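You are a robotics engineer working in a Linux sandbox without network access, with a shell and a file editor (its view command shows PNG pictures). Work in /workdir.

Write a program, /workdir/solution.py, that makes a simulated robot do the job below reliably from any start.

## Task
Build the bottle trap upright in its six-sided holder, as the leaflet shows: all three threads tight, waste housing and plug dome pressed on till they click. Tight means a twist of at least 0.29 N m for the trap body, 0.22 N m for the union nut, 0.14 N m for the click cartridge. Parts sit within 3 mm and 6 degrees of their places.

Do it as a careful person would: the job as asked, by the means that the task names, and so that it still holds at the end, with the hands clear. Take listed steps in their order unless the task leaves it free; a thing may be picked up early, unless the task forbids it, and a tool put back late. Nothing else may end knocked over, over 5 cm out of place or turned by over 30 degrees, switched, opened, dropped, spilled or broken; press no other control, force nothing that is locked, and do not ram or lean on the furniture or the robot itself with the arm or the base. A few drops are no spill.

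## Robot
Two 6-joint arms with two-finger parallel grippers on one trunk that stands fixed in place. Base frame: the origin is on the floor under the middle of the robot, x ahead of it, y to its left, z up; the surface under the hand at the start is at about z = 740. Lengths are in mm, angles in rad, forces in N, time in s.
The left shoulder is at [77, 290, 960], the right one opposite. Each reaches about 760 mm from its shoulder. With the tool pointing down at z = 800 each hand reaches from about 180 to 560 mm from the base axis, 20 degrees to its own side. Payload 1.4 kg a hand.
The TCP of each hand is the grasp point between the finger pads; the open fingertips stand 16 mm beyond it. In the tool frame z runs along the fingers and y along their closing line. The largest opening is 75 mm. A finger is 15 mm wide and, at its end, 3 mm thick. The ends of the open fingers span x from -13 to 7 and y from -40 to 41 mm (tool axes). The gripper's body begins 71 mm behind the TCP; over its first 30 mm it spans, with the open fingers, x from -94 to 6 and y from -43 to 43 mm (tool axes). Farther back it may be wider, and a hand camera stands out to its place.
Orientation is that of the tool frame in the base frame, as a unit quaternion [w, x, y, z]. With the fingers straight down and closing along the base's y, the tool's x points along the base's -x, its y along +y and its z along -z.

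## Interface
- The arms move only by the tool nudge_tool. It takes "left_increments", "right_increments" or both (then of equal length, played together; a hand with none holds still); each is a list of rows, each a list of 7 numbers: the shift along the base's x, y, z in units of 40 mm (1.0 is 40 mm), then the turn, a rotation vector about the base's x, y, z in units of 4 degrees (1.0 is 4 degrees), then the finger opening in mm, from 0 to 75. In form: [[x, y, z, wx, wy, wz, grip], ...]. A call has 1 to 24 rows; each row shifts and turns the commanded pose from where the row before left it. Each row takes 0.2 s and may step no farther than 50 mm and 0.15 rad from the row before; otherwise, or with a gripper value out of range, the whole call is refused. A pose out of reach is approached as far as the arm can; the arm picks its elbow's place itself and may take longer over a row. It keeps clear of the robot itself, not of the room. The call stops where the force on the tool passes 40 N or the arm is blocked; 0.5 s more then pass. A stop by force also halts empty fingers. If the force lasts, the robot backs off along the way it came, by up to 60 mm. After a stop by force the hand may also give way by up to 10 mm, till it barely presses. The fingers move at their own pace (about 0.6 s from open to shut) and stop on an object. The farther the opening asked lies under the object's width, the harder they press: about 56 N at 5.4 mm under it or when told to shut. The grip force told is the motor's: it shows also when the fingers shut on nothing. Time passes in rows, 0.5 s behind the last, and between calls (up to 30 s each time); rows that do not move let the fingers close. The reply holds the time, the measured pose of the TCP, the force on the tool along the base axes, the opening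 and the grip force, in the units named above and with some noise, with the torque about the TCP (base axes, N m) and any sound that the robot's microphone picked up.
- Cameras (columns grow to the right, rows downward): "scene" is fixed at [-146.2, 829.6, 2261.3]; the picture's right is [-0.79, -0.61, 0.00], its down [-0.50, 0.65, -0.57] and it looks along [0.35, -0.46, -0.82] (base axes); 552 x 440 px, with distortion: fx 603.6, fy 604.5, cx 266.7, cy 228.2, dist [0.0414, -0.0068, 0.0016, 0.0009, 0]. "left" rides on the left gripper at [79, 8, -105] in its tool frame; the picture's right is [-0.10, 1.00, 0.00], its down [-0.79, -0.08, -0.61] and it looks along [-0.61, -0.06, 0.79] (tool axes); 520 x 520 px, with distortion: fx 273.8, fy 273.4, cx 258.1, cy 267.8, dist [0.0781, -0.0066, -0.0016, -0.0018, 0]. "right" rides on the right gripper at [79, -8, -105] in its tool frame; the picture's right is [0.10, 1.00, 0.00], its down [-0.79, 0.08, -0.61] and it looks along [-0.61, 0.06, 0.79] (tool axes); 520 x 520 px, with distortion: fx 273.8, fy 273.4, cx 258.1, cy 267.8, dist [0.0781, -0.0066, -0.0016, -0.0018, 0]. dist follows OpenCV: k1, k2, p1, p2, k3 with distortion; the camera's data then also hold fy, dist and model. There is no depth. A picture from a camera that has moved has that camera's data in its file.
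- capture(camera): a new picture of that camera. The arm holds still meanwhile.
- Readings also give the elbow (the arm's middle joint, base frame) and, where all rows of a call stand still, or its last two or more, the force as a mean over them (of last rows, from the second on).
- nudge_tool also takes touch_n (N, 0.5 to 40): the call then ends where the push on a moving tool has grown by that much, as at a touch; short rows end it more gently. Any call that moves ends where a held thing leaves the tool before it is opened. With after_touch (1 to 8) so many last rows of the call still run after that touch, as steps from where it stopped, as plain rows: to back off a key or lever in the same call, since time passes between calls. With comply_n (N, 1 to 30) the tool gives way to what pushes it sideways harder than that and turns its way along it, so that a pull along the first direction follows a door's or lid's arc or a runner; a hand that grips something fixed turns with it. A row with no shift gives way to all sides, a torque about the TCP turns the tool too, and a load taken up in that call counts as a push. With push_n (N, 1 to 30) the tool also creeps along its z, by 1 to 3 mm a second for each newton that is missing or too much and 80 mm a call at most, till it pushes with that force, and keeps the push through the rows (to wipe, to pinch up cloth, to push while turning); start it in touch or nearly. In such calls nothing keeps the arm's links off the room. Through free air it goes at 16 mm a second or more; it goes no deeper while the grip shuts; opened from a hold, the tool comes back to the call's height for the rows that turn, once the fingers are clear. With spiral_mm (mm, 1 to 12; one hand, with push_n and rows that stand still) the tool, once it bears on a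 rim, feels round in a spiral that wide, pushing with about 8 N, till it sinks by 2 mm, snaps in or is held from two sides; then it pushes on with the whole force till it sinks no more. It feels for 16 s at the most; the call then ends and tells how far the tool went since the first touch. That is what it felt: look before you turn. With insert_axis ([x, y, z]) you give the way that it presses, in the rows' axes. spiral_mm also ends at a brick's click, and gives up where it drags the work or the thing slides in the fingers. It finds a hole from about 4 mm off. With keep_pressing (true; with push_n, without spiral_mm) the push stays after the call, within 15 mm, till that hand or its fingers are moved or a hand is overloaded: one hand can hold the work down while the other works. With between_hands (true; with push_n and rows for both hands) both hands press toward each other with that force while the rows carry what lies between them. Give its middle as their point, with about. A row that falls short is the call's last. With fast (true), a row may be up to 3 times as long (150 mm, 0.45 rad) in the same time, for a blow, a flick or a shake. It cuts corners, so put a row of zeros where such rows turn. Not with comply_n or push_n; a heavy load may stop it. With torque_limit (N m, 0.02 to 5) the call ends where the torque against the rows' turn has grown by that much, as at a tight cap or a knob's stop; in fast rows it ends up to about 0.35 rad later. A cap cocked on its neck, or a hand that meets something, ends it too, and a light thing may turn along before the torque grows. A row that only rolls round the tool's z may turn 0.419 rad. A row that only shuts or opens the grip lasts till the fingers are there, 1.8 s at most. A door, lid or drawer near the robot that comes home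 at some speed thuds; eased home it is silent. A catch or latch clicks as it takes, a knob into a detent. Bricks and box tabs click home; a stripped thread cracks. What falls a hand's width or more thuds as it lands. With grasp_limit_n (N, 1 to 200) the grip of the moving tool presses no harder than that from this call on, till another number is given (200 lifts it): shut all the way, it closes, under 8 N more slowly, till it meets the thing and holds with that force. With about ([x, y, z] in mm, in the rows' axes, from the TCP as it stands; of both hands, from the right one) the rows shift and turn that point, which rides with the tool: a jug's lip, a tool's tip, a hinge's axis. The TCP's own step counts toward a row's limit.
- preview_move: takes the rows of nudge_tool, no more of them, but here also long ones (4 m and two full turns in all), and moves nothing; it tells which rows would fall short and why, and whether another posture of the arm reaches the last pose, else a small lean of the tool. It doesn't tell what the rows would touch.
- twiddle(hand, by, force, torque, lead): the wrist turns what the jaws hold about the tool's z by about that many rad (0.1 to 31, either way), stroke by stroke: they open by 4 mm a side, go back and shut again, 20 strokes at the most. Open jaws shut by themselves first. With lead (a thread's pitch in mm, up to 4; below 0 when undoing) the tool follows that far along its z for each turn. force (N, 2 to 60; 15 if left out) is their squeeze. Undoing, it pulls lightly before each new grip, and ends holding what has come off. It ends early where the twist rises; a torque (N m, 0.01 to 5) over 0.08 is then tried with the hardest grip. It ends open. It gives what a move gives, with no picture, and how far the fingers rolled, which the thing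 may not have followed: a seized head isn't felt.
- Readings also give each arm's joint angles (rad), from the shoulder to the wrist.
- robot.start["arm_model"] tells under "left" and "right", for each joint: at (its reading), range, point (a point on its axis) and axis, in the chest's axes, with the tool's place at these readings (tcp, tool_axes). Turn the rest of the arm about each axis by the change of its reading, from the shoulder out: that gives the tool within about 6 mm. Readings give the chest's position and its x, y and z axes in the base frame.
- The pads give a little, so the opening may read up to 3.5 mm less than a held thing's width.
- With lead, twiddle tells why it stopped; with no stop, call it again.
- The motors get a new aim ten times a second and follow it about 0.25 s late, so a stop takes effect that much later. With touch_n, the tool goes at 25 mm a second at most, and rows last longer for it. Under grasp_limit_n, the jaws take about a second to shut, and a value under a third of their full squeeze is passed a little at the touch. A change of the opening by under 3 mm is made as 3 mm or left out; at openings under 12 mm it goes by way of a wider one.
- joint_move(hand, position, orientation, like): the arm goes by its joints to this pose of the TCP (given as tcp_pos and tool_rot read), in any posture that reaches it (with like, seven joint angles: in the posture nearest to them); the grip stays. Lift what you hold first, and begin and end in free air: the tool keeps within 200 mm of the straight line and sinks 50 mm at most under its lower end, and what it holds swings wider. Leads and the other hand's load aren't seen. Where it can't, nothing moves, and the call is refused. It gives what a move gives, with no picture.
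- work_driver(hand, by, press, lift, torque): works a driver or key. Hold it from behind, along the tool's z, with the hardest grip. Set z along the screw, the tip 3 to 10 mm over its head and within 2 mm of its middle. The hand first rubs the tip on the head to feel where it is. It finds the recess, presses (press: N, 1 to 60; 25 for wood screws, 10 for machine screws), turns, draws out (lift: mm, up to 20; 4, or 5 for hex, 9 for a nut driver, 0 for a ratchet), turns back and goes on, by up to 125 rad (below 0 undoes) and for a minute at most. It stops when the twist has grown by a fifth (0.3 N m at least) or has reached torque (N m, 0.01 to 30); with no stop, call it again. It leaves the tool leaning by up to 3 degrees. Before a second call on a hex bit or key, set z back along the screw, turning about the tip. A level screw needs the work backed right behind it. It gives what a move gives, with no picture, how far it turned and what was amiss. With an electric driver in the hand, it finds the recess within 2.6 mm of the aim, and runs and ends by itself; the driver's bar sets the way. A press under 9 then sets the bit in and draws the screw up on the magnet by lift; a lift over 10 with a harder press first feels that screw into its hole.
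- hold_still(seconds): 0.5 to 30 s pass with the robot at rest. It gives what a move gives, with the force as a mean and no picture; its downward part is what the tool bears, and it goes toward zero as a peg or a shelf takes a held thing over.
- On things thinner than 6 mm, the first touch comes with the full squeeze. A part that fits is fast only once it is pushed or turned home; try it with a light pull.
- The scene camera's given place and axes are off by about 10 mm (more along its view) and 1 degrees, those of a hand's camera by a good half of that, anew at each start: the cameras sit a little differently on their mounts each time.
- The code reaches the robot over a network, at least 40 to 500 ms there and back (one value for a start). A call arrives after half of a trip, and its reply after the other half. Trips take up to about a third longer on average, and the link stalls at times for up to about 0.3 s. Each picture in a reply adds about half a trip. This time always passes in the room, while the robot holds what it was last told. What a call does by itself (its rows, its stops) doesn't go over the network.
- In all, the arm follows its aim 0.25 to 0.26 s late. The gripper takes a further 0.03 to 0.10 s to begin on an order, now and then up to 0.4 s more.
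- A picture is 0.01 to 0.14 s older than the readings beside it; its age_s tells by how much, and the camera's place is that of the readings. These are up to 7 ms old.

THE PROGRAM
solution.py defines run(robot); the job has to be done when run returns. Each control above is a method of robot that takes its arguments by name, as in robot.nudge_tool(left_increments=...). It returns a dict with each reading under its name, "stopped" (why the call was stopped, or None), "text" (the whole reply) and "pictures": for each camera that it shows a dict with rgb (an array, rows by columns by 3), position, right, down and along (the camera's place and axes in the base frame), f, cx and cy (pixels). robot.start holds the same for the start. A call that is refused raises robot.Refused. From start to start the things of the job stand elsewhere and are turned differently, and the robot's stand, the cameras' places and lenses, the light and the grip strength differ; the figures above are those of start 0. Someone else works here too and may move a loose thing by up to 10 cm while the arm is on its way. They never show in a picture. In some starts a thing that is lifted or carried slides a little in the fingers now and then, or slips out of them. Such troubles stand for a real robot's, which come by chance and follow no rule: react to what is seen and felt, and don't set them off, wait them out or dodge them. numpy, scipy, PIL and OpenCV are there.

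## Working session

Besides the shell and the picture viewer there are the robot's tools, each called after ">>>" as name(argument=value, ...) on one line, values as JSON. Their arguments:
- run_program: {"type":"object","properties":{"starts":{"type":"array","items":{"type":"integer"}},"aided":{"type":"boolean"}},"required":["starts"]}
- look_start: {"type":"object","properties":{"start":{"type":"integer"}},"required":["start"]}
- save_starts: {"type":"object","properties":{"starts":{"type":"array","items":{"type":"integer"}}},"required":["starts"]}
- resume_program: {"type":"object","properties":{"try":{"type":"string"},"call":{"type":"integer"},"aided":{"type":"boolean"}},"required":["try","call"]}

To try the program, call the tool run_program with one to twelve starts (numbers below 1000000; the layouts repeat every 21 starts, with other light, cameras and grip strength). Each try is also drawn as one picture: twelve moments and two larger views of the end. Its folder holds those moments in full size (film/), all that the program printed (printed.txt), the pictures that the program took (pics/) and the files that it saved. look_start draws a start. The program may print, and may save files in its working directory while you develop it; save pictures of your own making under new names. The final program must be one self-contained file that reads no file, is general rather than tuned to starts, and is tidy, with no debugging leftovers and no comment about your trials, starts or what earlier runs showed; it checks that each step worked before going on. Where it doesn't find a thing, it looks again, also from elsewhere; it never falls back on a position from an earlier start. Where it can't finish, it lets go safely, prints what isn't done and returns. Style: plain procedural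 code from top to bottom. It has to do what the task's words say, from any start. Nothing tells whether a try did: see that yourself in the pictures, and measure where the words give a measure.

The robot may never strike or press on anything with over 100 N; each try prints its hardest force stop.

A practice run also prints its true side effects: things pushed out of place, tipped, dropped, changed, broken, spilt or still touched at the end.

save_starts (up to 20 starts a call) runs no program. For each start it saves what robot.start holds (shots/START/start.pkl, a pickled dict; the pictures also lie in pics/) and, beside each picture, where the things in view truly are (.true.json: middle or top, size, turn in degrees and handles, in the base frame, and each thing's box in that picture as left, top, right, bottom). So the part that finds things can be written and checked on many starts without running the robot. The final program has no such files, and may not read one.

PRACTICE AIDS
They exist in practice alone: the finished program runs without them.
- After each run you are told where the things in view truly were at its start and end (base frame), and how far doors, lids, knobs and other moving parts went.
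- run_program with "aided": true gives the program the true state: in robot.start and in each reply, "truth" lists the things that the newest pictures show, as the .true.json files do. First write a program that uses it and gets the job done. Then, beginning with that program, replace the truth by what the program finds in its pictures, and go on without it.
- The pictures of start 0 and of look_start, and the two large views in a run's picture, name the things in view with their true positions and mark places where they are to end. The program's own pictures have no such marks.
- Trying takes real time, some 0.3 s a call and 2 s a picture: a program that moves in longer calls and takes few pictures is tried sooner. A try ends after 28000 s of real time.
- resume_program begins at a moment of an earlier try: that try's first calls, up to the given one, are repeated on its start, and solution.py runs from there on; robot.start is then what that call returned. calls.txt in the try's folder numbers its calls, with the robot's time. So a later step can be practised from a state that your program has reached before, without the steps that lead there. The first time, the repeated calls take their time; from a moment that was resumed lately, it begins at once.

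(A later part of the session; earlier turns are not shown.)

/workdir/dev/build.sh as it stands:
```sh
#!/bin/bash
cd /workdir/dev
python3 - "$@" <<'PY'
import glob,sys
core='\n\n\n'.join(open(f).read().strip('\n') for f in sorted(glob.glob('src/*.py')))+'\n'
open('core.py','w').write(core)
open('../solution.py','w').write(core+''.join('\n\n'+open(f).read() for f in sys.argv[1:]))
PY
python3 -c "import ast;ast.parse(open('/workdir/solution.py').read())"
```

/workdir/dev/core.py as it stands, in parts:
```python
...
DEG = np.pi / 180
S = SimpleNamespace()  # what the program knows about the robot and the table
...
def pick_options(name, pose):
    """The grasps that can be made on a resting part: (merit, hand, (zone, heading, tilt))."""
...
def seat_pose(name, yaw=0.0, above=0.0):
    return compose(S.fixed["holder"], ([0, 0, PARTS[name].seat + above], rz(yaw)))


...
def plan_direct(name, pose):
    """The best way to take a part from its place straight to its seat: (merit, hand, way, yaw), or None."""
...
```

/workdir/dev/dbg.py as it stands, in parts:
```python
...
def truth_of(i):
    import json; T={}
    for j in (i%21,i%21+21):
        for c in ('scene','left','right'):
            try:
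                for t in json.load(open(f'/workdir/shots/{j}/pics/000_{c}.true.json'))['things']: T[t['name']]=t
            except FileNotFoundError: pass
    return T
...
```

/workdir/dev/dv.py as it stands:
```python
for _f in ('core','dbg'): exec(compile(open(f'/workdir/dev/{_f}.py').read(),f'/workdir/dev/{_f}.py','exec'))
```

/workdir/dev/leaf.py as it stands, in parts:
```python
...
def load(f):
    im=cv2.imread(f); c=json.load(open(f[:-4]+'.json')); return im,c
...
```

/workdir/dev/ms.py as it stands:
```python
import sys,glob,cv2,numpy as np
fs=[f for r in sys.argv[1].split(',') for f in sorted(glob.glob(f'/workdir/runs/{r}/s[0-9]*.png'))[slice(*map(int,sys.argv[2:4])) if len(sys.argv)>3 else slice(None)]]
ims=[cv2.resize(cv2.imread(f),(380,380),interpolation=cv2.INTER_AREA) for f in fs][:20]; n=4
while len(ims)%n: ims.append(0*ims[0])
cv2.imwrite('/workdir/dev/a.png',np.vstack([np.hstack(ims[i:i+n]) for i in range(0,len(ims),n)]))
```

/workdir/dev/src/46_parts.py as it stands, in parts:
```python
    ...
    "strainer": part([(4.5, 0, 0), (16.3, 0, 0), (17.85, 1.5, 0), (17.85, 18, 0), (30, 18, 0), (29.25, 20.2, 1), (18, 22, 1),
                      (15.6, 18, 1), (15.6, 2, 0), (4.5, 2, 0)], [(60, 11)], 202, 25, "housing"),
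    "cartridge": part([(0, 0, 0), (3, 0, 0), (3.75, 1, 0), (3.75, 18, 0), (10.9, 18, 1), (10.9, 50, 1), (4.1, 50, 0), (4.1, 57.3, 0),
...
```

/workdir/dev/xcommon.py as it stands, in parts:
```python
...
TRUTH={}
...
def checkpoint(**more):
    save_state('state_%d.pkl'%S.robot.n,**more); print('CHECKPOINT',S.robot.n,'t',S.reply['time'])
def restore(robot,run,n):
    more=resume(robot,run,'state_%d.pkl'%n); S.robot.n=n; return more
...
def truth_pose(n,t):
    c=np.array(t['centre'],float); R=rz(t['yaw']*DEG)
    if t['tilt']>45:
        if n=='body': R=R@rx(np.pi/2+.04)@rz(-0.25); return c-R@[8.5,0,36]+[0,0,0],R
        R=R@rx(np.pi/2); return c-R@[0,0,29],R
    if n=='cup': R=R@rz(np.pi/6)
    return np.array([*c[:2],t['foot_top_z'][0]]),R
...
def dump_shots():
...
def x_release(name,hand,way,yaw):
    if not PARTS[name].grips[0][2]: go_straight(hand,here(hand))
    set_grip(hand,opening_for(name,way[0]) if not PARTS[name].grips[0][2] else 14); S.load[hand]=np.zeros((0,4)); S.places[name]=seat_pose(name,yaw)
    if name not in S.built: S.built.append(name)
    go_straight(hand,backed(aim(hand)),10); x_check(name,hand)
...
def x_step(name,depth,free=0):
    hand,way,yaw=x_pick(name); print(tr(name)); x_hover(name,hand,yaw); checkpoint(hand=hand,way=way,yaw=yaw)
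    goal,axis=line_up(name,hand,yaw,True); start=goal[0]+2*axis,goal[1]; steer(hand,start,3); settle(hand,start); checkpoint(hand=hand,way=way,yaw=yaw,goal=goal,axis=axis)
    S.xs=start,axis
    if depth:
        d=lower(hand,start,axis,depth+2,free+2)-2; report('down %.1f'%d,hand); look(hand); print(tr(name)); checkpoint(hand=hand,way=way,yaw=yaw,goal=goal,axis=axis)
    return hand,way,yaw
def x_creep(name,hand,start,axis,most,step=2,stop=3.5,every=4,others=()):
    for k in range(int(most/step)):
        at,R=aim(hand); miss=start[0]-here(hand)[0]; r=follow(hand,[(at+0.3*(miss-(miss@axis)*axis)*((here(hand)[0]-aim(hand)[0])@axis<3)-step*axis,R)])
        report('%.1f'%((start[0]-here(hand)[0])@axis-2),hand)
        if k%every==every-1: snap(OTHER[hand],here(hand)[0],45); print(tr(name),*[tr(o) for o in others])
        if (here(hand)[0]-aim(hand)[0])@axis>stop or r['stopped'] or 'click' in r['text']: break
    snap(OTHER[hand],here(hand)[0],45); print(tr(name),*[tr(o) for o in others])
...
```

```bash
cd /workdir/dev && rm a.png; python3 ms.py 027_start19; cat ../runs/027_start19/printed.txt | cut -c1-200 | head -24
```

```text
== gasket left 1 [330.  37.] -352.97949334957394
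seen 0.5374670448650402 120 [ 4.16 -1.42 -1.98] [-0.05  0.05 -0.  ]
at part    t838 at [589.73 -48.62 757.68] lag [ 0.98 -0.3  -1.15] [-0.24 -0.1   0.03] F [-6.8, 4.0, 1.7] T [-0.02, 0.02, -0.05] gap 25.1 0.0  
settled    t842 at [590.52 -48.6  756.48] lag [ 1.12 -1.05  0.13] [-0.33 -0.07  0.18] F [-1.3, 0.8, -0.4] T [-0.01, -0.01, -0.03] gap 25.1 0.1  
seen 0.5908415190383571 110 [ 1.49 -1.67 -1.24] [ 0.06  0.17 -0.  ]
settled    t845 at [592.41 -50.7  754.93] lag [ 0.67 -0.43 -0.42] [-0.15  0.03  0.14] F [-2.6, 1.6, 0.4] T [-0.02, 0.0, -0.02] gap 25.1 0.0  
hold err [-0.08 -0.02 -0.44]
closed     t847 at [592.51 -50.09 754.74] lag [ 0.57 -1.04 -0.22] [-0.05  0.01  0.17] F [-0.8, 1.4, 0.2] T [-0.02, -0.03, 0.02] gap 6.8 15.5  
lifted     t850 at [578.79 -39.21 803.99] lag [-0.08 -1.06  1.21] [-0.18 -0.19  0.03] F [6.8, -4.8, -1.6] T [0.02, -0.02, 0.05] gap 6.8 15.4  
held 0.49661580835801156 102 [-1.35  0.02 -0.37] [-1.09  1.35  0.82]
gasket [595.0, -21.0] yaw -13.0 tilt 1 z [788.0, 797.0]
hover      t855 at [505.08  78.51 986.41] lag [ 1.44 -1.64  0.99] [-0.42 -0.34  0.3 ] F [6.1, -2.1, 1.9] T [0.0, 0.09, -0.06] gap 6.5 15.7  
watch True [ 502.15  -28.43 1033.14]
CHECKPOINT 647 t 859.6
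   reg left [-0.03 -0.87  1.26] 0.62/228
   reg right [-0.05 -1.17  0.74] 0.72/306
   see housing 0.72/371 moved [ 0.02  0.04 -0.03] at [  0.02   0.04 216.97] lean [0.22 0.24] | truth housing [520.0, 100.0] yaw -84.0 tilt 0 z [908.0, 957.0]
   see gasket 0.52/169 moved [-1.46  0.85  0.07] at [ -3.12   1.66 230.27] lean [0.33 0.62] | truth gasket [517.0, 102.0] yaw 0.0 tilt 1 z [970.0, 979.0]
   reg left [-0.56 -0.82  1.54] 0.63/217
   reg right [-0.01 -0.99  0.58] 0.72/302
   see housing 0.75/346 moved [ 0.01 -0.   -0.05] at [  0.03   0.04 216.92] lean [0.31 0.28] | truth housing [520.0, 100.0] yaw -84.0 tilt 0 z [908.0, 957.0]
   see gasket 0.53/168 moved [-0.23 -0.04  0.49] at [  0.54  -0.23 228.48] lean [-0.15  0.14] | truth gasket [520.0, 100.0] yaw 1.0 tilt 1 z [968.0, 977.0]
CHECKPOINT 656 t 867.8
-1.4       t869 at [509.1   77.18 973.48] lag [ 0.57 -1.44 -1.1 ] [-0.07 -0.16  0.05] F [0.9, 0.1, 0.8] T [0.0, 0.05, 0.03] gap 6.5 15.1  
```

View /workdir/dev/a.png

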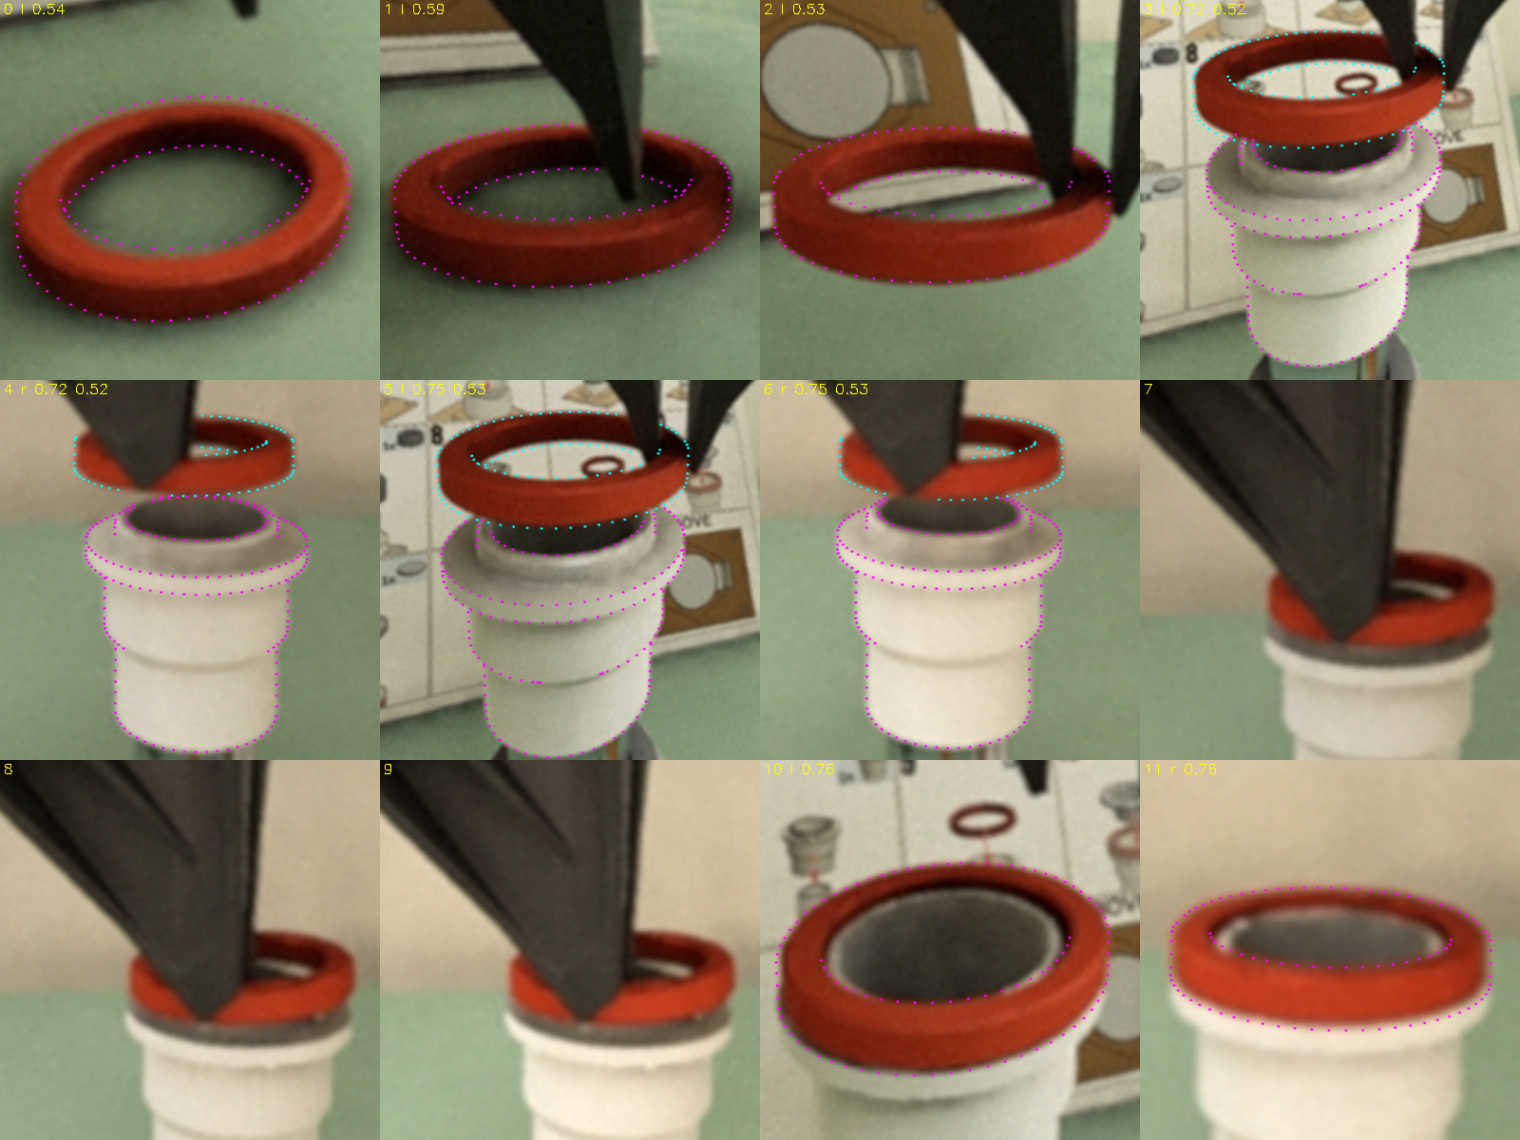

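```bash
cd /workdir/dev
cat > e5.py <<'E'
def run(robot):
    try:
        m=restore(robot,'027_start19',667); name='strainer'
        hand,way,yaw=x_step(name,0)
        x_creep(name,hand,*S.xs,30,2,3.5,3,['housing']); checkpoint(hand=hand,way=way,yaw=yaw)
        x_release(name,hand,way,yaw); checkpoint()
    finally: dump_shots()
E
./build.sh xcommon.py e5.py
```

```text
(no output)
```

>>> resume_program(try="027_start19", call=667, aided=true)

```text
start 19: the program ran to its end; ended at 934 s after 45 calls; force stops 0; side effects: none; picture: runs/028_start19/film.png
truly, at the start (base frame, mm): trap cup middle [647.0, 428.0, 769.0], turned 82.0 degrees; cup seal middle [465.0, -67.0, 756.0], turned -90.0 degrees; dip tube middle [522.0, 420.0, 790.0], turned -92.0 degrees; cone washer middle [463.0, -145.0, 758.0], turned -93.0 degrees; basin gasket middle [607.0, -31.0, 744.0], turned -7.0 degrees; waste strainer middle [302.0, -277.0, 751.0], turned 104.0 degrees; trap body middle [423.0, 502.0, 766.0], turned 141.0 degrees; union nut middle [358.0, 261.0, 752.0], turned 175.0 degrees; waste housing middle [365.0, 160.0, 764.0], turned -86.0 degrees; click cartridge middle [410.0, 5.0, 751.0], turned -144.0 degrees; plug dome middle [616.0, -311.0, 751.0], turned 50.0 degrees
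truly, at the end (base frame, mm): trap cup middle [520.0, 100.0, 777.0], turned 28.0 degrees; dip tube middle [520.0, 100.0, 874.0], turned -131.0 degrees; basin gasket middle [520.0, 100.0, 956.0], turned 0.0 degrees; waste strainer middle [521.0, 100.0, 952.0], turned 142.0 degrees; trap body middle [521.0, 108.0, 832.0], turned 88.0 degrees; union nut middle [520.0, 100.0, 868.0], turned 154.0 degrees; waste housing middle [520.0, 100.0, 933.0], turned -83.0 degrees; click cartridge middle [410.0, 5.0, 751.0], turned -144.0 degrees; plug dome middle [616.0, -311.0, 751.0], turned 50.0 degrees; leaflet middle [813.0, 90.0, 873.0], turned -95.0 degrees
[ 508.25   -2.   1002.56]
CHECKPOINT 685 t 909.7
   reg left [-1.53 -1.28  1.9 ] 0.52/283
   reg right [-0.38 -2.35  1.35] 0.58/259
   see housing 0.59/313 moved [0.03 0.15 0.39] at [  0.03   0.15 217.39] lean [ 0.26 -0.11] | truth housing [520.0, 100.0] yaw -84.0 tilt 0 z [908.0, 957.0]
   see strainer 0.50/234 moved [0.43 0.12 0.13] at [ -3.38   1.36 233.65] lean [ 0.03 -0.1 ] | truth strainer [515.0, 102.0] yaw 142.0 tilt 0 z [973.0, 995.0]
   reg left [-1.73 -1.31  2.22] 0.51/281
   reg right [-0.35 -1.95  1.21] 0.58/259
   see housing 0.61/304 moved [ 0.05 -0.01 -0.05] at [  0.08   0.14 217.34] lean [ 0.35 -0.09] | truth housing [520.0, 100.0] yaw -84.0 tilt 0 z [908.0, 957.0]
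   see strainer 0.49/229 moved [ 0.33 -0.09  0.16] at [ -0.01  -0.06 228.35] lean [ 0.09 -0.12] | truth strainer [519.0, 100.0] yaw 142.0 tilt 0 z [968.0, 990.0]
CHECKPOINT 697 t 920.9
-1.6       t922 at [517.09 101.38 982.05] lag [ 1.56 -1.88  0.73] [-0.42 -0.45 -0.09] F [2.2, -0.6, 0.8] T [0.01, 0.04, -0.04] gap 57.0 22.8  
-0.1       t923 at [517.08 101.18 980.55] lag [ 1.69 -1.76  0.21] [-0.45 -0.44  0.02] F [1.3, -0.7, 0.6] T [0.0, 0.05, -0.03] gap 57.0 23.3  
2.5        t924 at [516.87 100.79 977.95] lag [ 2.02 -1.4   0.8 ] [-0.35 -0.46  0.06] F [2.8, -2.0, 2.2] T [0.04, 0.02, -0.05] gap 57.0 23.2  
strainer [518.0, 101.0] yaw 142.0 tilt 0 z [954.0, 976.0] housing [520.0, 101.0] yaw -84.0 tilt 0 z [908.0, 957.0]
3.6        t925 at [517.76 101.59 976.86] lag [ 1.32 -2.11 -0.12] [-0.4  -0.34 -0.09] F [0.8, 0.5, 0.4] T [0.02, 0.05, 0.01] gap 57.0 22.5  
4.9        t926 at [517.86 101.8  975.56] lag [ 1.14 -2.47 -0.84] [-0.4  -0.34 -0.09] F [0.5, -0.2, 0.6] T [-0.02, 0.04, -0.01] gap 57.0 22.6  
5.1        t927 at [519.09  99.81 975.29] lag [-0.2  -0.69 -2.58] [-0.04  0.21 -0.13] F [2.7, -2.0, 1.7] T [0.01, 0.04, 0.03] gap 57.0 22.9  
strainer [521.0, 100.0] yaw 142.0 tilt 1 z [952.0, 975.0] housing [522.0, 100.0] yaw -84.0 tilt 1 z [908.0, 958.0]
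5.8        t928 at [520.53  98.15 974.62] lag [-2.13  1.36 -3.93] [0.49 0.74 0.01] F [4.5, -2.0, 4.9] T [-0.04, 0.07, 0.03] gap 57.0 23.4  
strainer [522.0, 98.0] yaw 142.0 tilt 2 z [951.0, 975.0] housing [523.0, 98.0] yaw -83.0 tilt 2 z [907.0, 959.0]
CHECKPOINT 707 t 928.3
   reg left [-0.19 -2.2  -0.37] 0.57/217
   reg right [0.06 0.01 0.07] 0.69/204
   see strainer 0.56/268 moved [ 0.34 -0.18 -1.28] at [  0.34  -0.18 211.72] lean [0.45 0.57] | truth strainer [521.0, 100.0] yaw 142.0 tilt 0 z [941.0, 963.0]
CHECKPOINT 712 t 932.8
```

```bash
cd /workdir/dev && rm a.png; python3 ms.py 028_start19; cat ../runs/028_start19/printed.txt | cut -c1-200 | head -24
```

```text
== strainer left 0 [195.  37.] -217.97949334957397
seen 0.6594642666415041 179 [ 2.29 -1.32 -0.52] [-0.06  0.02 -0.  ]
at part    t889 at [ 301.04 -271.73  767.54] lag [ 0.15 -0.94 -1.08] [ 0.06  0.17 -0.23] F [-4.2, 10.3, 0.4] T [-0.04, -0.03, 0.0] gap 75.1 0.1  
settled    t892 at [ 300.75 -272.75  766.29] lag [ 0.12 -0.11 -1.28] [-0.12  0.31 -0.33] F [0.7, -4.0, -0.1] T [0.0, 0.03, 0.04] gap 75.1 0.1  
seen 0.549585490968611 170 [ 0.31 -0.41  0.11] [ 0.04 -0.06 -0.  ]
settled    t894 at [ 301.35 -272.66  766.69] lag [-0.05 -0.74 -1.6 ] [-0.28  0.37 -0.36] F [-1.9, 3.3, 0.8] T [-0.01, -0.03, 0.02] gap 75.1 0.0  
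hold err [-0.36 -0.16  0.38]
closed     t896 at [ 300.99 -272.25  765.  ] lag [ 0.32 -1.15  0.09] [-0.27  0.17  0.08] F [-0.1, 1.9, -0.6] T [-0.03, -0.02, -0.01] gap 57.0 23.5  
lifted     t899 at [ 292.97 -255.51  814.98] lag [-0.15 -2.08  0.84] [-0.38  0.14  0.07] F [2.7, -5.2, -2.6] T [-0.11, -0.01, -0.06] gap 57.0 23.0  
held 0.5091681150231442 167 [-1.54 -0.01 -1.13] [-0.    0.02  0.  ]
strainer [296.0, -260.0] yaw 104.0 tilt 0 z [789.0, 811.0]
hover      t905 at [514.44 101.83 996.8 ] lag [ 2.14 -1.95  1.43] [-0.51 -0.12 -0.31] F [1.1, -1.1, 0.7] T [0.03, 0.05, 0.02] gap 57.0 23.1  
watch True [ 508.25   -2.   1002.56]
CHECKPOINT 685 t 909.7
   reg left [-1.53 -1.28  1.9 ] 0.52/283
   reg right [-0.38 -2.35  1.35] 0.58/259
   see housing 0.59/313 moved [0.03 0.15 0.39] at [  0.03   0.15 217.39] lean [ 0.26 -0.11] | truth housing [520.0, 100.0] yaw -84.0 tilt 0 z [908.0, 957.0]
   see strainer 0.50/234 moved [0.43 0.12 0.13] at [ -3.38   1.36 233.65] lean [ 0.03 -0.1 ] | truth strainer [515.0, 102.0] yaw 142.0 tilt 0 z [973.0, 995.0]
   reg left [-1.73 -1.31  2.22] 0.51/281
   reg right [-0.35 -1.95  1.21] 0.58/259
   see housing 0.61/304 moved [ 0.05 -0.01 -0.05] at [  0.08   0.14 217.34] lean [ 0.35 -0.09] | truth housing [520.0, 100.0] yaw -84.0 tilt 0 z [908.0, 957.0]
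   see strainer 0.49/229 moved [ 0.33 -0.09  0.16] at [ -0.01  -0.06 228.35] lean [ 0.09 -0.12] | truth strainer [519.0, 100.0] yaw 142.0 tilt 0 z [968.0, 990.0]
CHECKPOINT 697 t 920.9
-1.6       t922 at [517.09 101.38 982.05] lag [ 1.56 -1.88  0.73] [-0.42 -0.45 -0.09] F [2.2, -0.6, 0.8] T [0.01, 0.04, -0.04] gap 57.0 22.8  
```

View /workdir/dev/a.png

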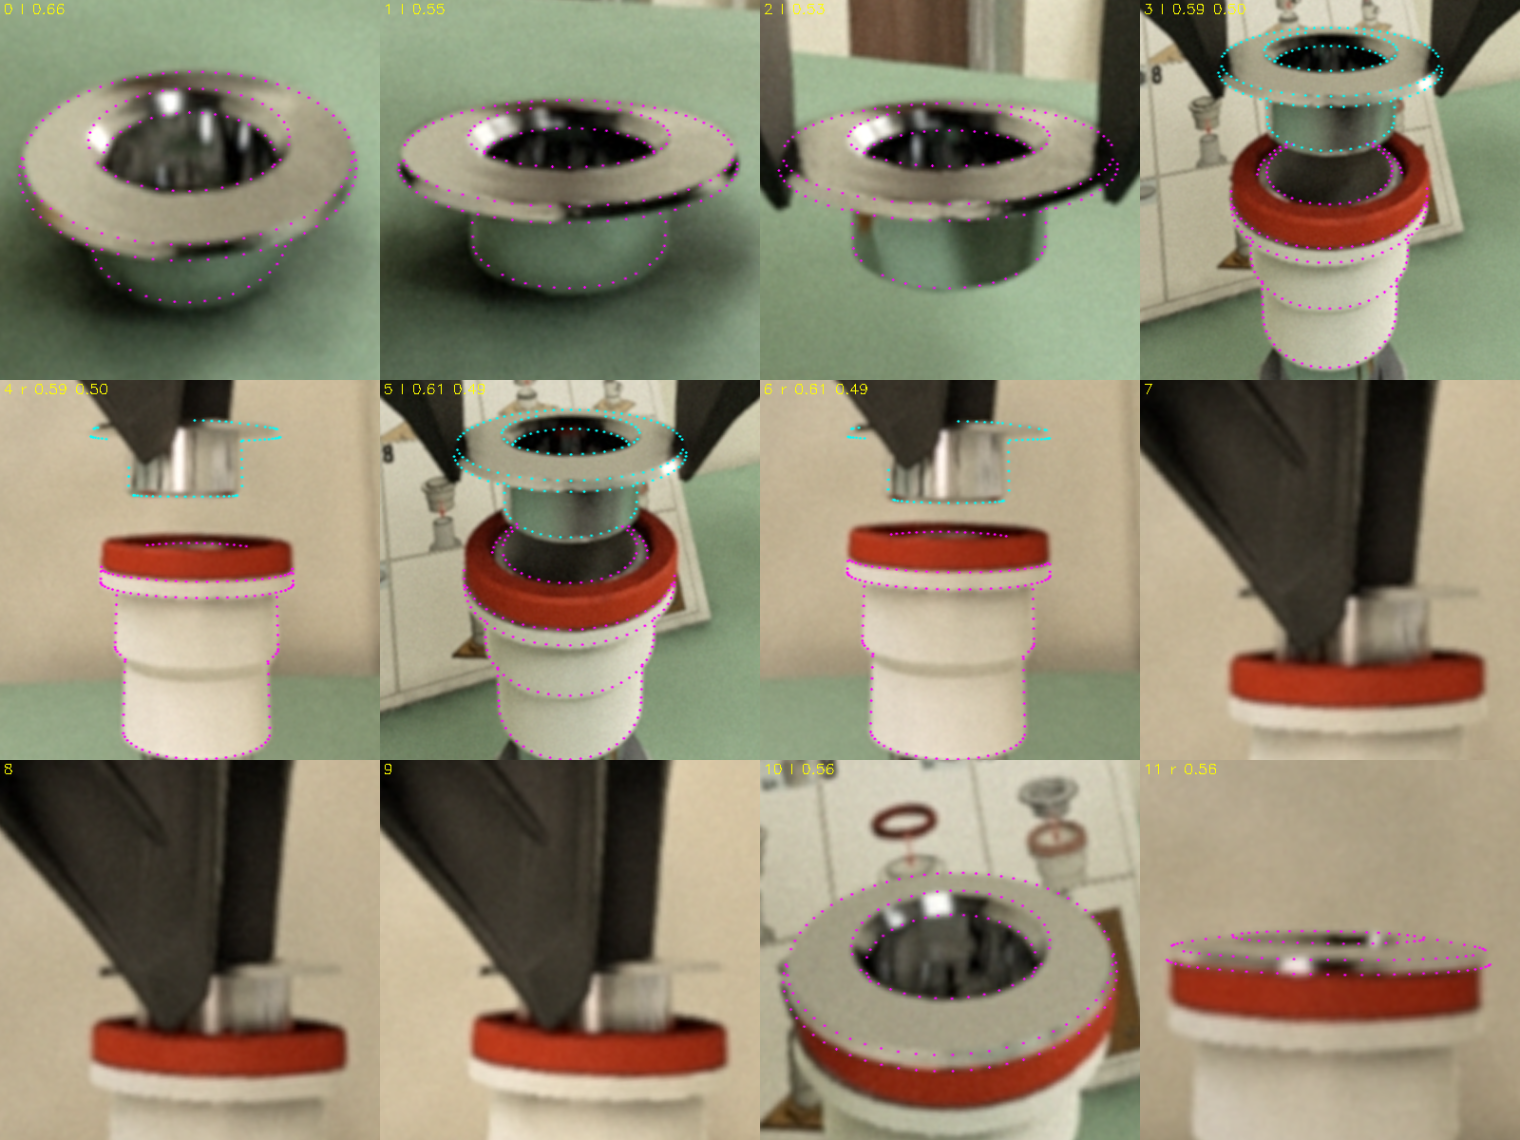

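```bash
cd /workdir/dev && sed -i 's/\[(60, 11)\], 202,/[(60, 11)], 201,/' src/46_parts.py
cat > e5.py <<'E'
def run(robot):
    try:
        m=restore(robot,'028_start19',712); S.places['strainer']=seat_pose('strainer'); name='cartridge'
        hand,way,yaw=x_step(name,0)
        x_creep(name,hand,*S.xs,50,2,3.5,4,['housing']); checkpoint(hand=hand,way=way,yaw=yaw)
        x_release(name,hand,way,yaw); checkpoint()
    finally: dump_shots()
E
./build.sh xcommon.py e5.py
```

```text
(no output)
```

>>> resume_program(try="028_start19", call=712, aided=true)

```text
start 19: the program crashed; ended at 979 s after 29 calls; force stops 0; side effects: none; picture: runs/029_start19/film.png
truly, at the start (base frame, mm): trap cup middle [647.0, 428.0, 769.0], turned 82.0 degrees; cup seal middle [465.0, -67.0, 756.0], turned -90.0 degrees; dip tube middle [522.0, 420.0, 790.0], turned -92.0 degrees; cone washer middle [463.0, -145.0, 758.0], turned -93.0 degrees; basin gasket middle [607.0, -31.0, 744.0], turned -7.0 degrees; waste strainer middle [302.0, -277.0, 751.0], turned 104.0 degrees; trap body middle [423.0, 502.0, 766.0], turned 141.0 degrees; union nut middle [358.0, 261.0, 752.0], turned 175.0 degrees; waste housing middle [365.0, 160.0, 764.0], turned -86.0 degrees; click cartridge middle [410.0, 5.0, 751.0], turned -144.0 degrees; plug dome middle [616.0, -311.0, 751.0], turned 50.0 degrees
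truly, at the end (base frame, mm): trap cup middle [520.0, 100.0, 777.0], turned 28.0 degrees; dip tube middle [520.0, 100.0, 874.0], turned -131.0 degrees; basin gasket middle [520.0, 100.0, 956.0], turned 0.0 degrees; waste strainer middle [521.0, 100.0, 952.0], turned 142.0 degrees; trap body middle [521.0, 108.0, 832.0], turned 88.0 degrees; union nut middle [520.0, 100.0, 868.0], turned 154.0 degrees; waste housing middle [520.0, 100.0, 933.0], turned -83.0 degrees; click cartridge middle [410.0, 5.0, 751.0], turned -144.0 degrees; plug dome middle [616.0, -311.0, 751.0], turned 50.0 degrees; leaflet middle [813.0, 90.0, 873.0], turned -95.0 degrees
3
seen 0.22678917241545926 73 [13.52 -0.91 -0.08] [-0.3  -0.21 -0.56]
== cartridge right 0 [-90.  62.] 131.26420454539183
seen 0.21430297164059306 76 [ 8.72  6.24 -0.01] [-0.19 -0.14 -0.28]
at part    t953 at [405.31  29.96 758.81] lag [-0.51  0.87 -0.04] [0.12 0.26 0.02] F [1.9, 5.4, 2.1] T [-0.01, 0.15, -0.05] gap 40.0 0.1  
settled    t955 at [405.03  30.84 758.58] lag [-0.9   1.16  0.13] [ 0.36  0.57 -0.07] F [-1.7, -4.1, 1.1] T [-0.03, 0.0, 0.02] gap 40.0 0.1  
seen 0.2290250199206293 76 [ 0.44 -2.02  0.09] [ 0.66  0.47 -0.12]
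settled    t960 at [405.08  28.99 759.25] lag [-0.65  0.61  1.49] [0.39 0.37 0.19] F [0.1, 0.3, -0.4] T [0.04, 0.04, -0.01] gap 40.0 0.1  
hold err [-0.01 -0.19  0.51]
closed     t962 at [405.17  29.03 760.86] lag [-0.75  0.57 -0.12] [0.24 0.32 0.17] F [1.2, 0.4, 0.5] T [-0.01, 0.02, 0.01] gap 0.0 34.8  
lifted     t965 at [397.92  41.07 813.07] lag [-1.43 -0.37  0.24] [ 0.39  0.35 -0.06] F [4.5, 6.9, -1.5] T [-0.03, -0.03, 0.05] gap 0.0 34.5  
held 0.20823814056980058 60 [ 7.78 -0.01 -5.16] [ 0.   7.1 -0. ]
cartridge [410.0, 5.0] yaw -144.0 tilt 90 z [740.0, 762.0]
hover      t974 at [ 518.59   90.95 1032.58] lag [-0.76  1.12  0.61] [ 0.17 -0.4  -0.18] F [-3.6, -2.7, 0.8] T [-0.06, 0.08, 0.0] gap 0.0 34.8  
watch True [ 478.32  181.99 1003.44]
CHECKPOINT 739 t 978.2
   reg right [-0.64 -1.64  0.42] 0.48/172
   reg left [-1.04 -1.08  1.03] 0.58/276
   see strainer 0.56/253 moved [0.53 0.2  0.12] at [  0.53   0.2  223.12] lean [0.3 0.2] | truth strainer [521.0, 100.0] yaw 142.0 tilt 0 z [941.0, 963.0]
   see cartridge 0.00/114 moved [ 0.    0.   -0.01] at [ -0.39  -2.84 235.42] lean [0.49 0.2 ] | truth cartridge [410.0, 5.0] yaw -144.0 tilt 90 z [740.0, 762.0]
Traceback (most recent call last):
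  File "solution.py", line 1520, in run
    hand,way,yaw=x_step(name,0)
                 ~~~~~~^^^^^^^^
  File "solution.py", line 1489, in x_step
    goal,axis=line_up(name,hand,yaw,True); start=goal[0]+2*axis,goal[1]; steer(hand,start,3); settle(hand,start); checkpoint(hand=hand,way=way,yaw=yaw,goal=goal,axis=axis)
              ~~~~~~~^^^^^^^^^^^^^^^^^^^^
  File "solution.py", line 1270, in line_up
    raise Trouble(f"the {name} doesn't show over the {mate}")
<run_path>.Trouble: the cartridge doesn't show over the strainer
```

```bash
cd /workdir/dev && rm a.png; python3 ms.py 029_start19; cat ../runs/029_start19/printed.txt | cut -c1-200 | head -34
```

```text
== cartridge right 0 [-90.  62.] 131.26420454539183
seen 0.23030810519249356 73 [ 9.96  4.61 -0.05] [-0.15 -0.11 -0.11]
== cartridge right 0 [-90.  62.] 131.26420454539183
seen 0.22678917241545926 73 [13.52 -0.91 -0.08] [-0.3  -0.21 -0.56]
== cartridge right 0 [-90.  62.] 131.26420454539183
seen 0.21430297164059306 76 [ 8.72  6.24 -0.01] [-0.19 -0.14 -0.28]
at part    t953 at [405.31  29.96 758.81] lag [-0.51  0.87 -0.04] [0.12 0.26 0.02] F [1.9, 5.4, 2.1] T [-0.01, 0.15, -0.05] gap 40.0 0.1  
settled    t955 at [405.03  30.84 758.58] lag [-0.9   1.16  0.13] [ 0.36  0.57 -0.07] F [-1.7, -4.1, 1.1] T [-0.03, 0.0, 0.02] gap 40.0 0.1  
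seen 0.2290250199206293 76 [ 0.44 -2.02  0.09] [ 0.66  0.47 -0.12]
settled    t960 at [405.08  28.99 759.25] lag [-0.65  0.61  1.49] [0.39 0.37 0.19] F [0.1, 0.3, -0.4] T [0.04, 0.04, -0.01] gap 40.0 0.1  
hold err [-0.01 -0.19  0.51]
closed     t962 at [405.17  29.03 760.86] lag [-0.75  0.57 -0.12] [0.24 0.32 0.17] F [1.2, 0.4, 0.5] T [-0.01, 0.02, 0.01] gap 0.0 34.8  
lifted     t965 at [397.92  41.07 813.07] lag [-1.43 -0.37  0.24] [ 0.39  0.35 -0.06] F [4.5, 6.9, -1.5] T [-0.03, -0.03, 0.05] gap 0.0 34.5  
held 0.20823814056980058 60 [ 7.78 -0.01 -5.16] [ 0.   7.1 -0. ]
cartridge [410.0, 5.0] yaw -144.0 tilt 90 z [740.0, 762.0]
hover      t974 at [ 518.59   90.95 1032.58] lag [-0.76  1.12  0.61] [ 0.17 -0.4  -0.18] F [-3.6, -2.7, 0.8] T [-0.06, 0.08, 0.0] gap 0.0 34.8  
watch True [ 478.32  181.99 1003.44]
CHECKPOINT 739 t 978.2
   reg right [-0.64 -1.64  0.42] 0.48/172
   reg left [-1.04 -1.08  1.03] 0.58/276
   see strainer 0.56/253 moved [0.53 0.2  0.12] at [  0.53   0.2  223.12] lean [0.3 0.2] | truth strainer [521.0, 100.0] yaw 142.0 tilt 0 z [941.0, 963.0]
   see cartridge 0.00/114 moved [ 0.    0.   -0.01] at [ -0.39  -2.84 235.42] lean [0.49 0.2 ] | truth cartridge [410.0, 5.0] yaw -144.0 tilt 90 z [740.0, 762.0]
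Traceback (most recent call last):
  File "solution.py", line 1520, in run
    hand,way,yaw=x_step(name,0)
                 ~~~~~~^^^^^^^^
  File "solution.py", line 1489, in x_step
    goal,axis=line_up(name,hand,yaw,True); start=goal[0]+2*axis,goal[1]; steer(hand,start,3); settle(hand,start); checkpoint(hand=hand,way=way,yaw=yaw,goal=goal,axis=axis)
              ~~~~~~~^^^^^^^^^^^^^^^^^^^^
  File "solution.py", line 1270, in line_up
```

View /workdir/dev/a.png

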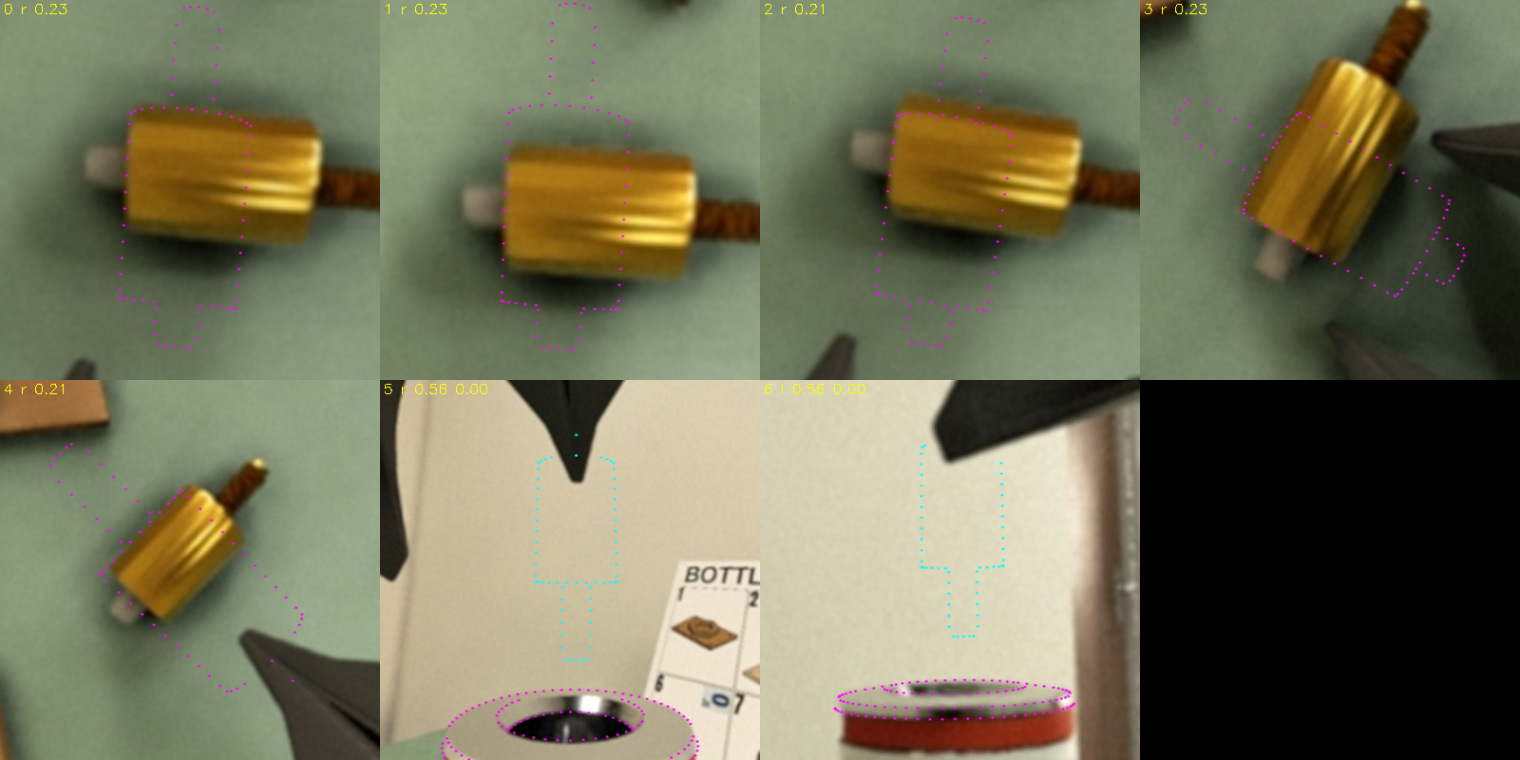

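```bash
cd /workdir/dev && cat > t5.py <<'E'
exec(open('dv.py').read())
for i in range(21):
    T=truth_of(i); t=T.get('click cartridge'); b=T.get('trap body')
    print(i,{k:v for k,v in t.items() if k not in('name','box')} if t else None)
    if i<3: print(b)
E
python3 t5.py
```

```text
0 {'centre': [747.0, -283.0, 751.0], 'size': [22.0, 22.0, 58.0], 'yaw': 42.0, 'tilt': 90, 'foot_top_z': [740.0, 762.0]}
{'name': 'trap body', 'centre': [323.0, 280.0, 766.0], 'size': [77.0, 60.0, 72.0], 'yaw': -175.0, 'tilt': 92, 'foot_top_z': [725.0, 806.0]}
1 {'centre': [644.0, -232.0, 751.0], 'size': [22.0, 22.0, 58.0], 'yaw': 151.0, 'tilt': 90, 'foot_top_z': [740.0, 762.0]}
{'name': 'trap body', 'centre': [317.0, 142.0, 766.0], 'size': [77.0, 60.0, 72.0], 'yaw': 79.0, 'tilt': 92, 'foot_top_z': [725.0, 806.0]}
2 {'centre': [545.0, -31.0, 751.0], 'size': [22.0, 22.0, 58.0], 'yaw': -23.0, 'tilt': 90, 'foot_top_z': [740.0, 762.0]}
{'name': 'trap body', 'centre': [365.0, 134.0, 766.0], 'size': [77.0, 60.0, 72.0], 'yaw': -43.0, 'tilt': 92, 'foot_top_z': [725.0, 806.0], 'box': [348, 198, 433, 269]}
3 {'centre': [501.0, -279.0, 759.0], 'size': [22.0, 22.0, 58.0], 'yaw': -12.0, 'tilt': 90, 'foot_top_z': [748.0, 770.0]}
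4 {'centre': [638.0, -213.0, 751.0], 'size': [22.0, 22.0, 58.0], 'yaw': 82.0, 'tilt': 90, 'foot_top_z': [740.0, 762.0]}
5 {'centre': [352.0, -328.0, 751.0], 'size': [22.0, 22.0, 58.0], 'yaw': 168.0, 'tilt': 90, 'foot_top_z': [740.0, 762.0]}
6 {'centre': [552.0, -179.0, 751.0], 'size': [22.0, 22.0, 58.0], 'yaw': 142.0, 'tilt': 90, 'foot_top_z': [740.0, 762.0]}
7 {'centre': [517.0, -238.0, 753.0], 'size': [22.0, 22.0, 58.0], 'yaw': 35.0, 'tilt': 74, 'foot_top_z': [732.0, 775.0]}
8 {'centre': [341.0, -212.0, 751.0], 'size': [22.0, 22.0, 58.0], 'yaw': 105.0, 'tilt': 90, 'foot_top_z': [740.0, 762.0]}
9 {'centre': [509.0, 31.0, 759.0], 'size': [22.0, 22.0, 58.0], 'yaw': 168.0, 'tilt': 90, 'foot_top_z': [748.0, 770.0]}
10 {'centre': [674.0, -302.0, 751.0], 'size': [22.0, 22.0, 58.0], 'yaw': 10.0, 'tilt': 90, 'foot_top_z': [740.0, 762.0]}
11 {'centre': [342.0, -73.0, 751.0], 'size': [22.0, 22.0, 58.0], 'yaw': 173.0, 'tilt': 90, 'foot_top_z': [740.0, 762.0]}
12 {'centre': [389.0, -304.0, 759.0], 'size': [22.0, 22.0, 58.0], 'yaw': -93.0, 'tilt': 90, 'foot_top_z': [745.0, 772.0]}
13 {'centre': [314.0, -336.0, 751.0], 'size': [22.0, 22.0, 58.0], 'yaw': 84.0, 'tilt': 90, 'foot_top_z': [740.0, 762.0]}
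14 {'centre': [435.0, -354.0, 751.0], 'size': [22.0, 22.0, 58.0], 'yaw': -174.0, 'tilt': 90, 'foot_top_z': [740.0, 762.0]}
15 {'centre': [584.0, 21.0, 751.0], 'size': [22.0, 22.0, 58.0], 'yaw': -152.0, 'tilt': 90, 'foot_top_z': [740.0, 762.0]}
16 {'centre': [434.0, -478.0, 751.0], 'size': [22.0, 22.0, 58.0], 'yaw': 21.0, 'tilt': 90, 'foot_top_z': [740.0, 762.0]}
17 {'centre': [573.0, -223.0, 751.0], 'size': [22.0, 22.0, 58.0], 'yaw': -142.0, 'tilt': 90, 'foot_top_z': [740.0, 762.0]}
18 {'centre': [636.0, -319.0, 751.0], 'size': [22.0, 22.0, 58.0], 'yaw': 142.0, 'tilt': 90, 'foot_top_z': [740.0, 762.0]}
19 {'centre': [410.0, 5.0, 751.0], 'size': [22.0, 22.0, 58.0], 'yaw': -144.0, 'tilt': 90, 'foot_top_z': [740.0, 762.0]}
20 {'centre': [314.0, -132.0, 751.0], 'size': [22.0, 22.0, 58.0], 'yaw': -143.0, 'tilt': 90, 'foot_top_z': [740.0, 762.0]}
```

```bash
cd /workdir/dev
cat > e5.py <<'E'
def run(robot):
    try:
        m=restore(robot,'028_start19',712); S.places['strainer']=seat_pose('strainer'); name='cartridge'
        S.places[name]=truth_pose(name,{**TRUTH[name],'yaw':-144-90})
        hand,way,yaw=x_step(name,0)
        x_creep(name,hand,*S.xs,50,2,3.5,4,['housing']); checkpoint(hand=hand,way=way,yaw=yaw)
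        x_release(name,hand,way,yaw); checkpoint()
    finally: dump_shots()
E
./build.sh xcommon.py e5.py; cat > t5.py <<'E'
exec(open('dv.py').read()); exec(open('xcommon.py').read())
d,T,more=pickle.load(open('/workdir/runs/028_start19/state_712.pkl','rb')); vars(S).update(d); TRUTH.update(T)
name='cartridge'; S.places[name]=truth_pose(name,{**TRUTH[name],'yaw':-144-90})
print(plan_direct(name,S.places[name])); o=pick_options(name,S.places[name]); print(len(o)); 
for w,h,way in sorted(o)[-15:]: print(round(w,2),h,way[0],np.array(way[1:])/DEG)
E
python3 t5.py
```

```text
None
23
0.91 left 0 [-90. 102.]
0.91 left 1 [-90. 102.]
0.91 right 0 [-90. 102.]
0.91 right 1 [-90. 102.]
1.0 left 1 [ 90. -86.]
1.03 left 0 [  90. -102.]
1.03 left 1 [  90. -102.]
1.03 left 0 [ 90. -94.]
1.03 left 1 [ 90. -94.]
1.04 left 0 [  90. -110.]
1.04 left 1 [  90. -110.]
1.05 left 0 [  90. -118.]
1.05 left 1 [  90. -118.]
1.08 left 0 [  90. -126.]
1.08 left 1 [  90. -126.]
```

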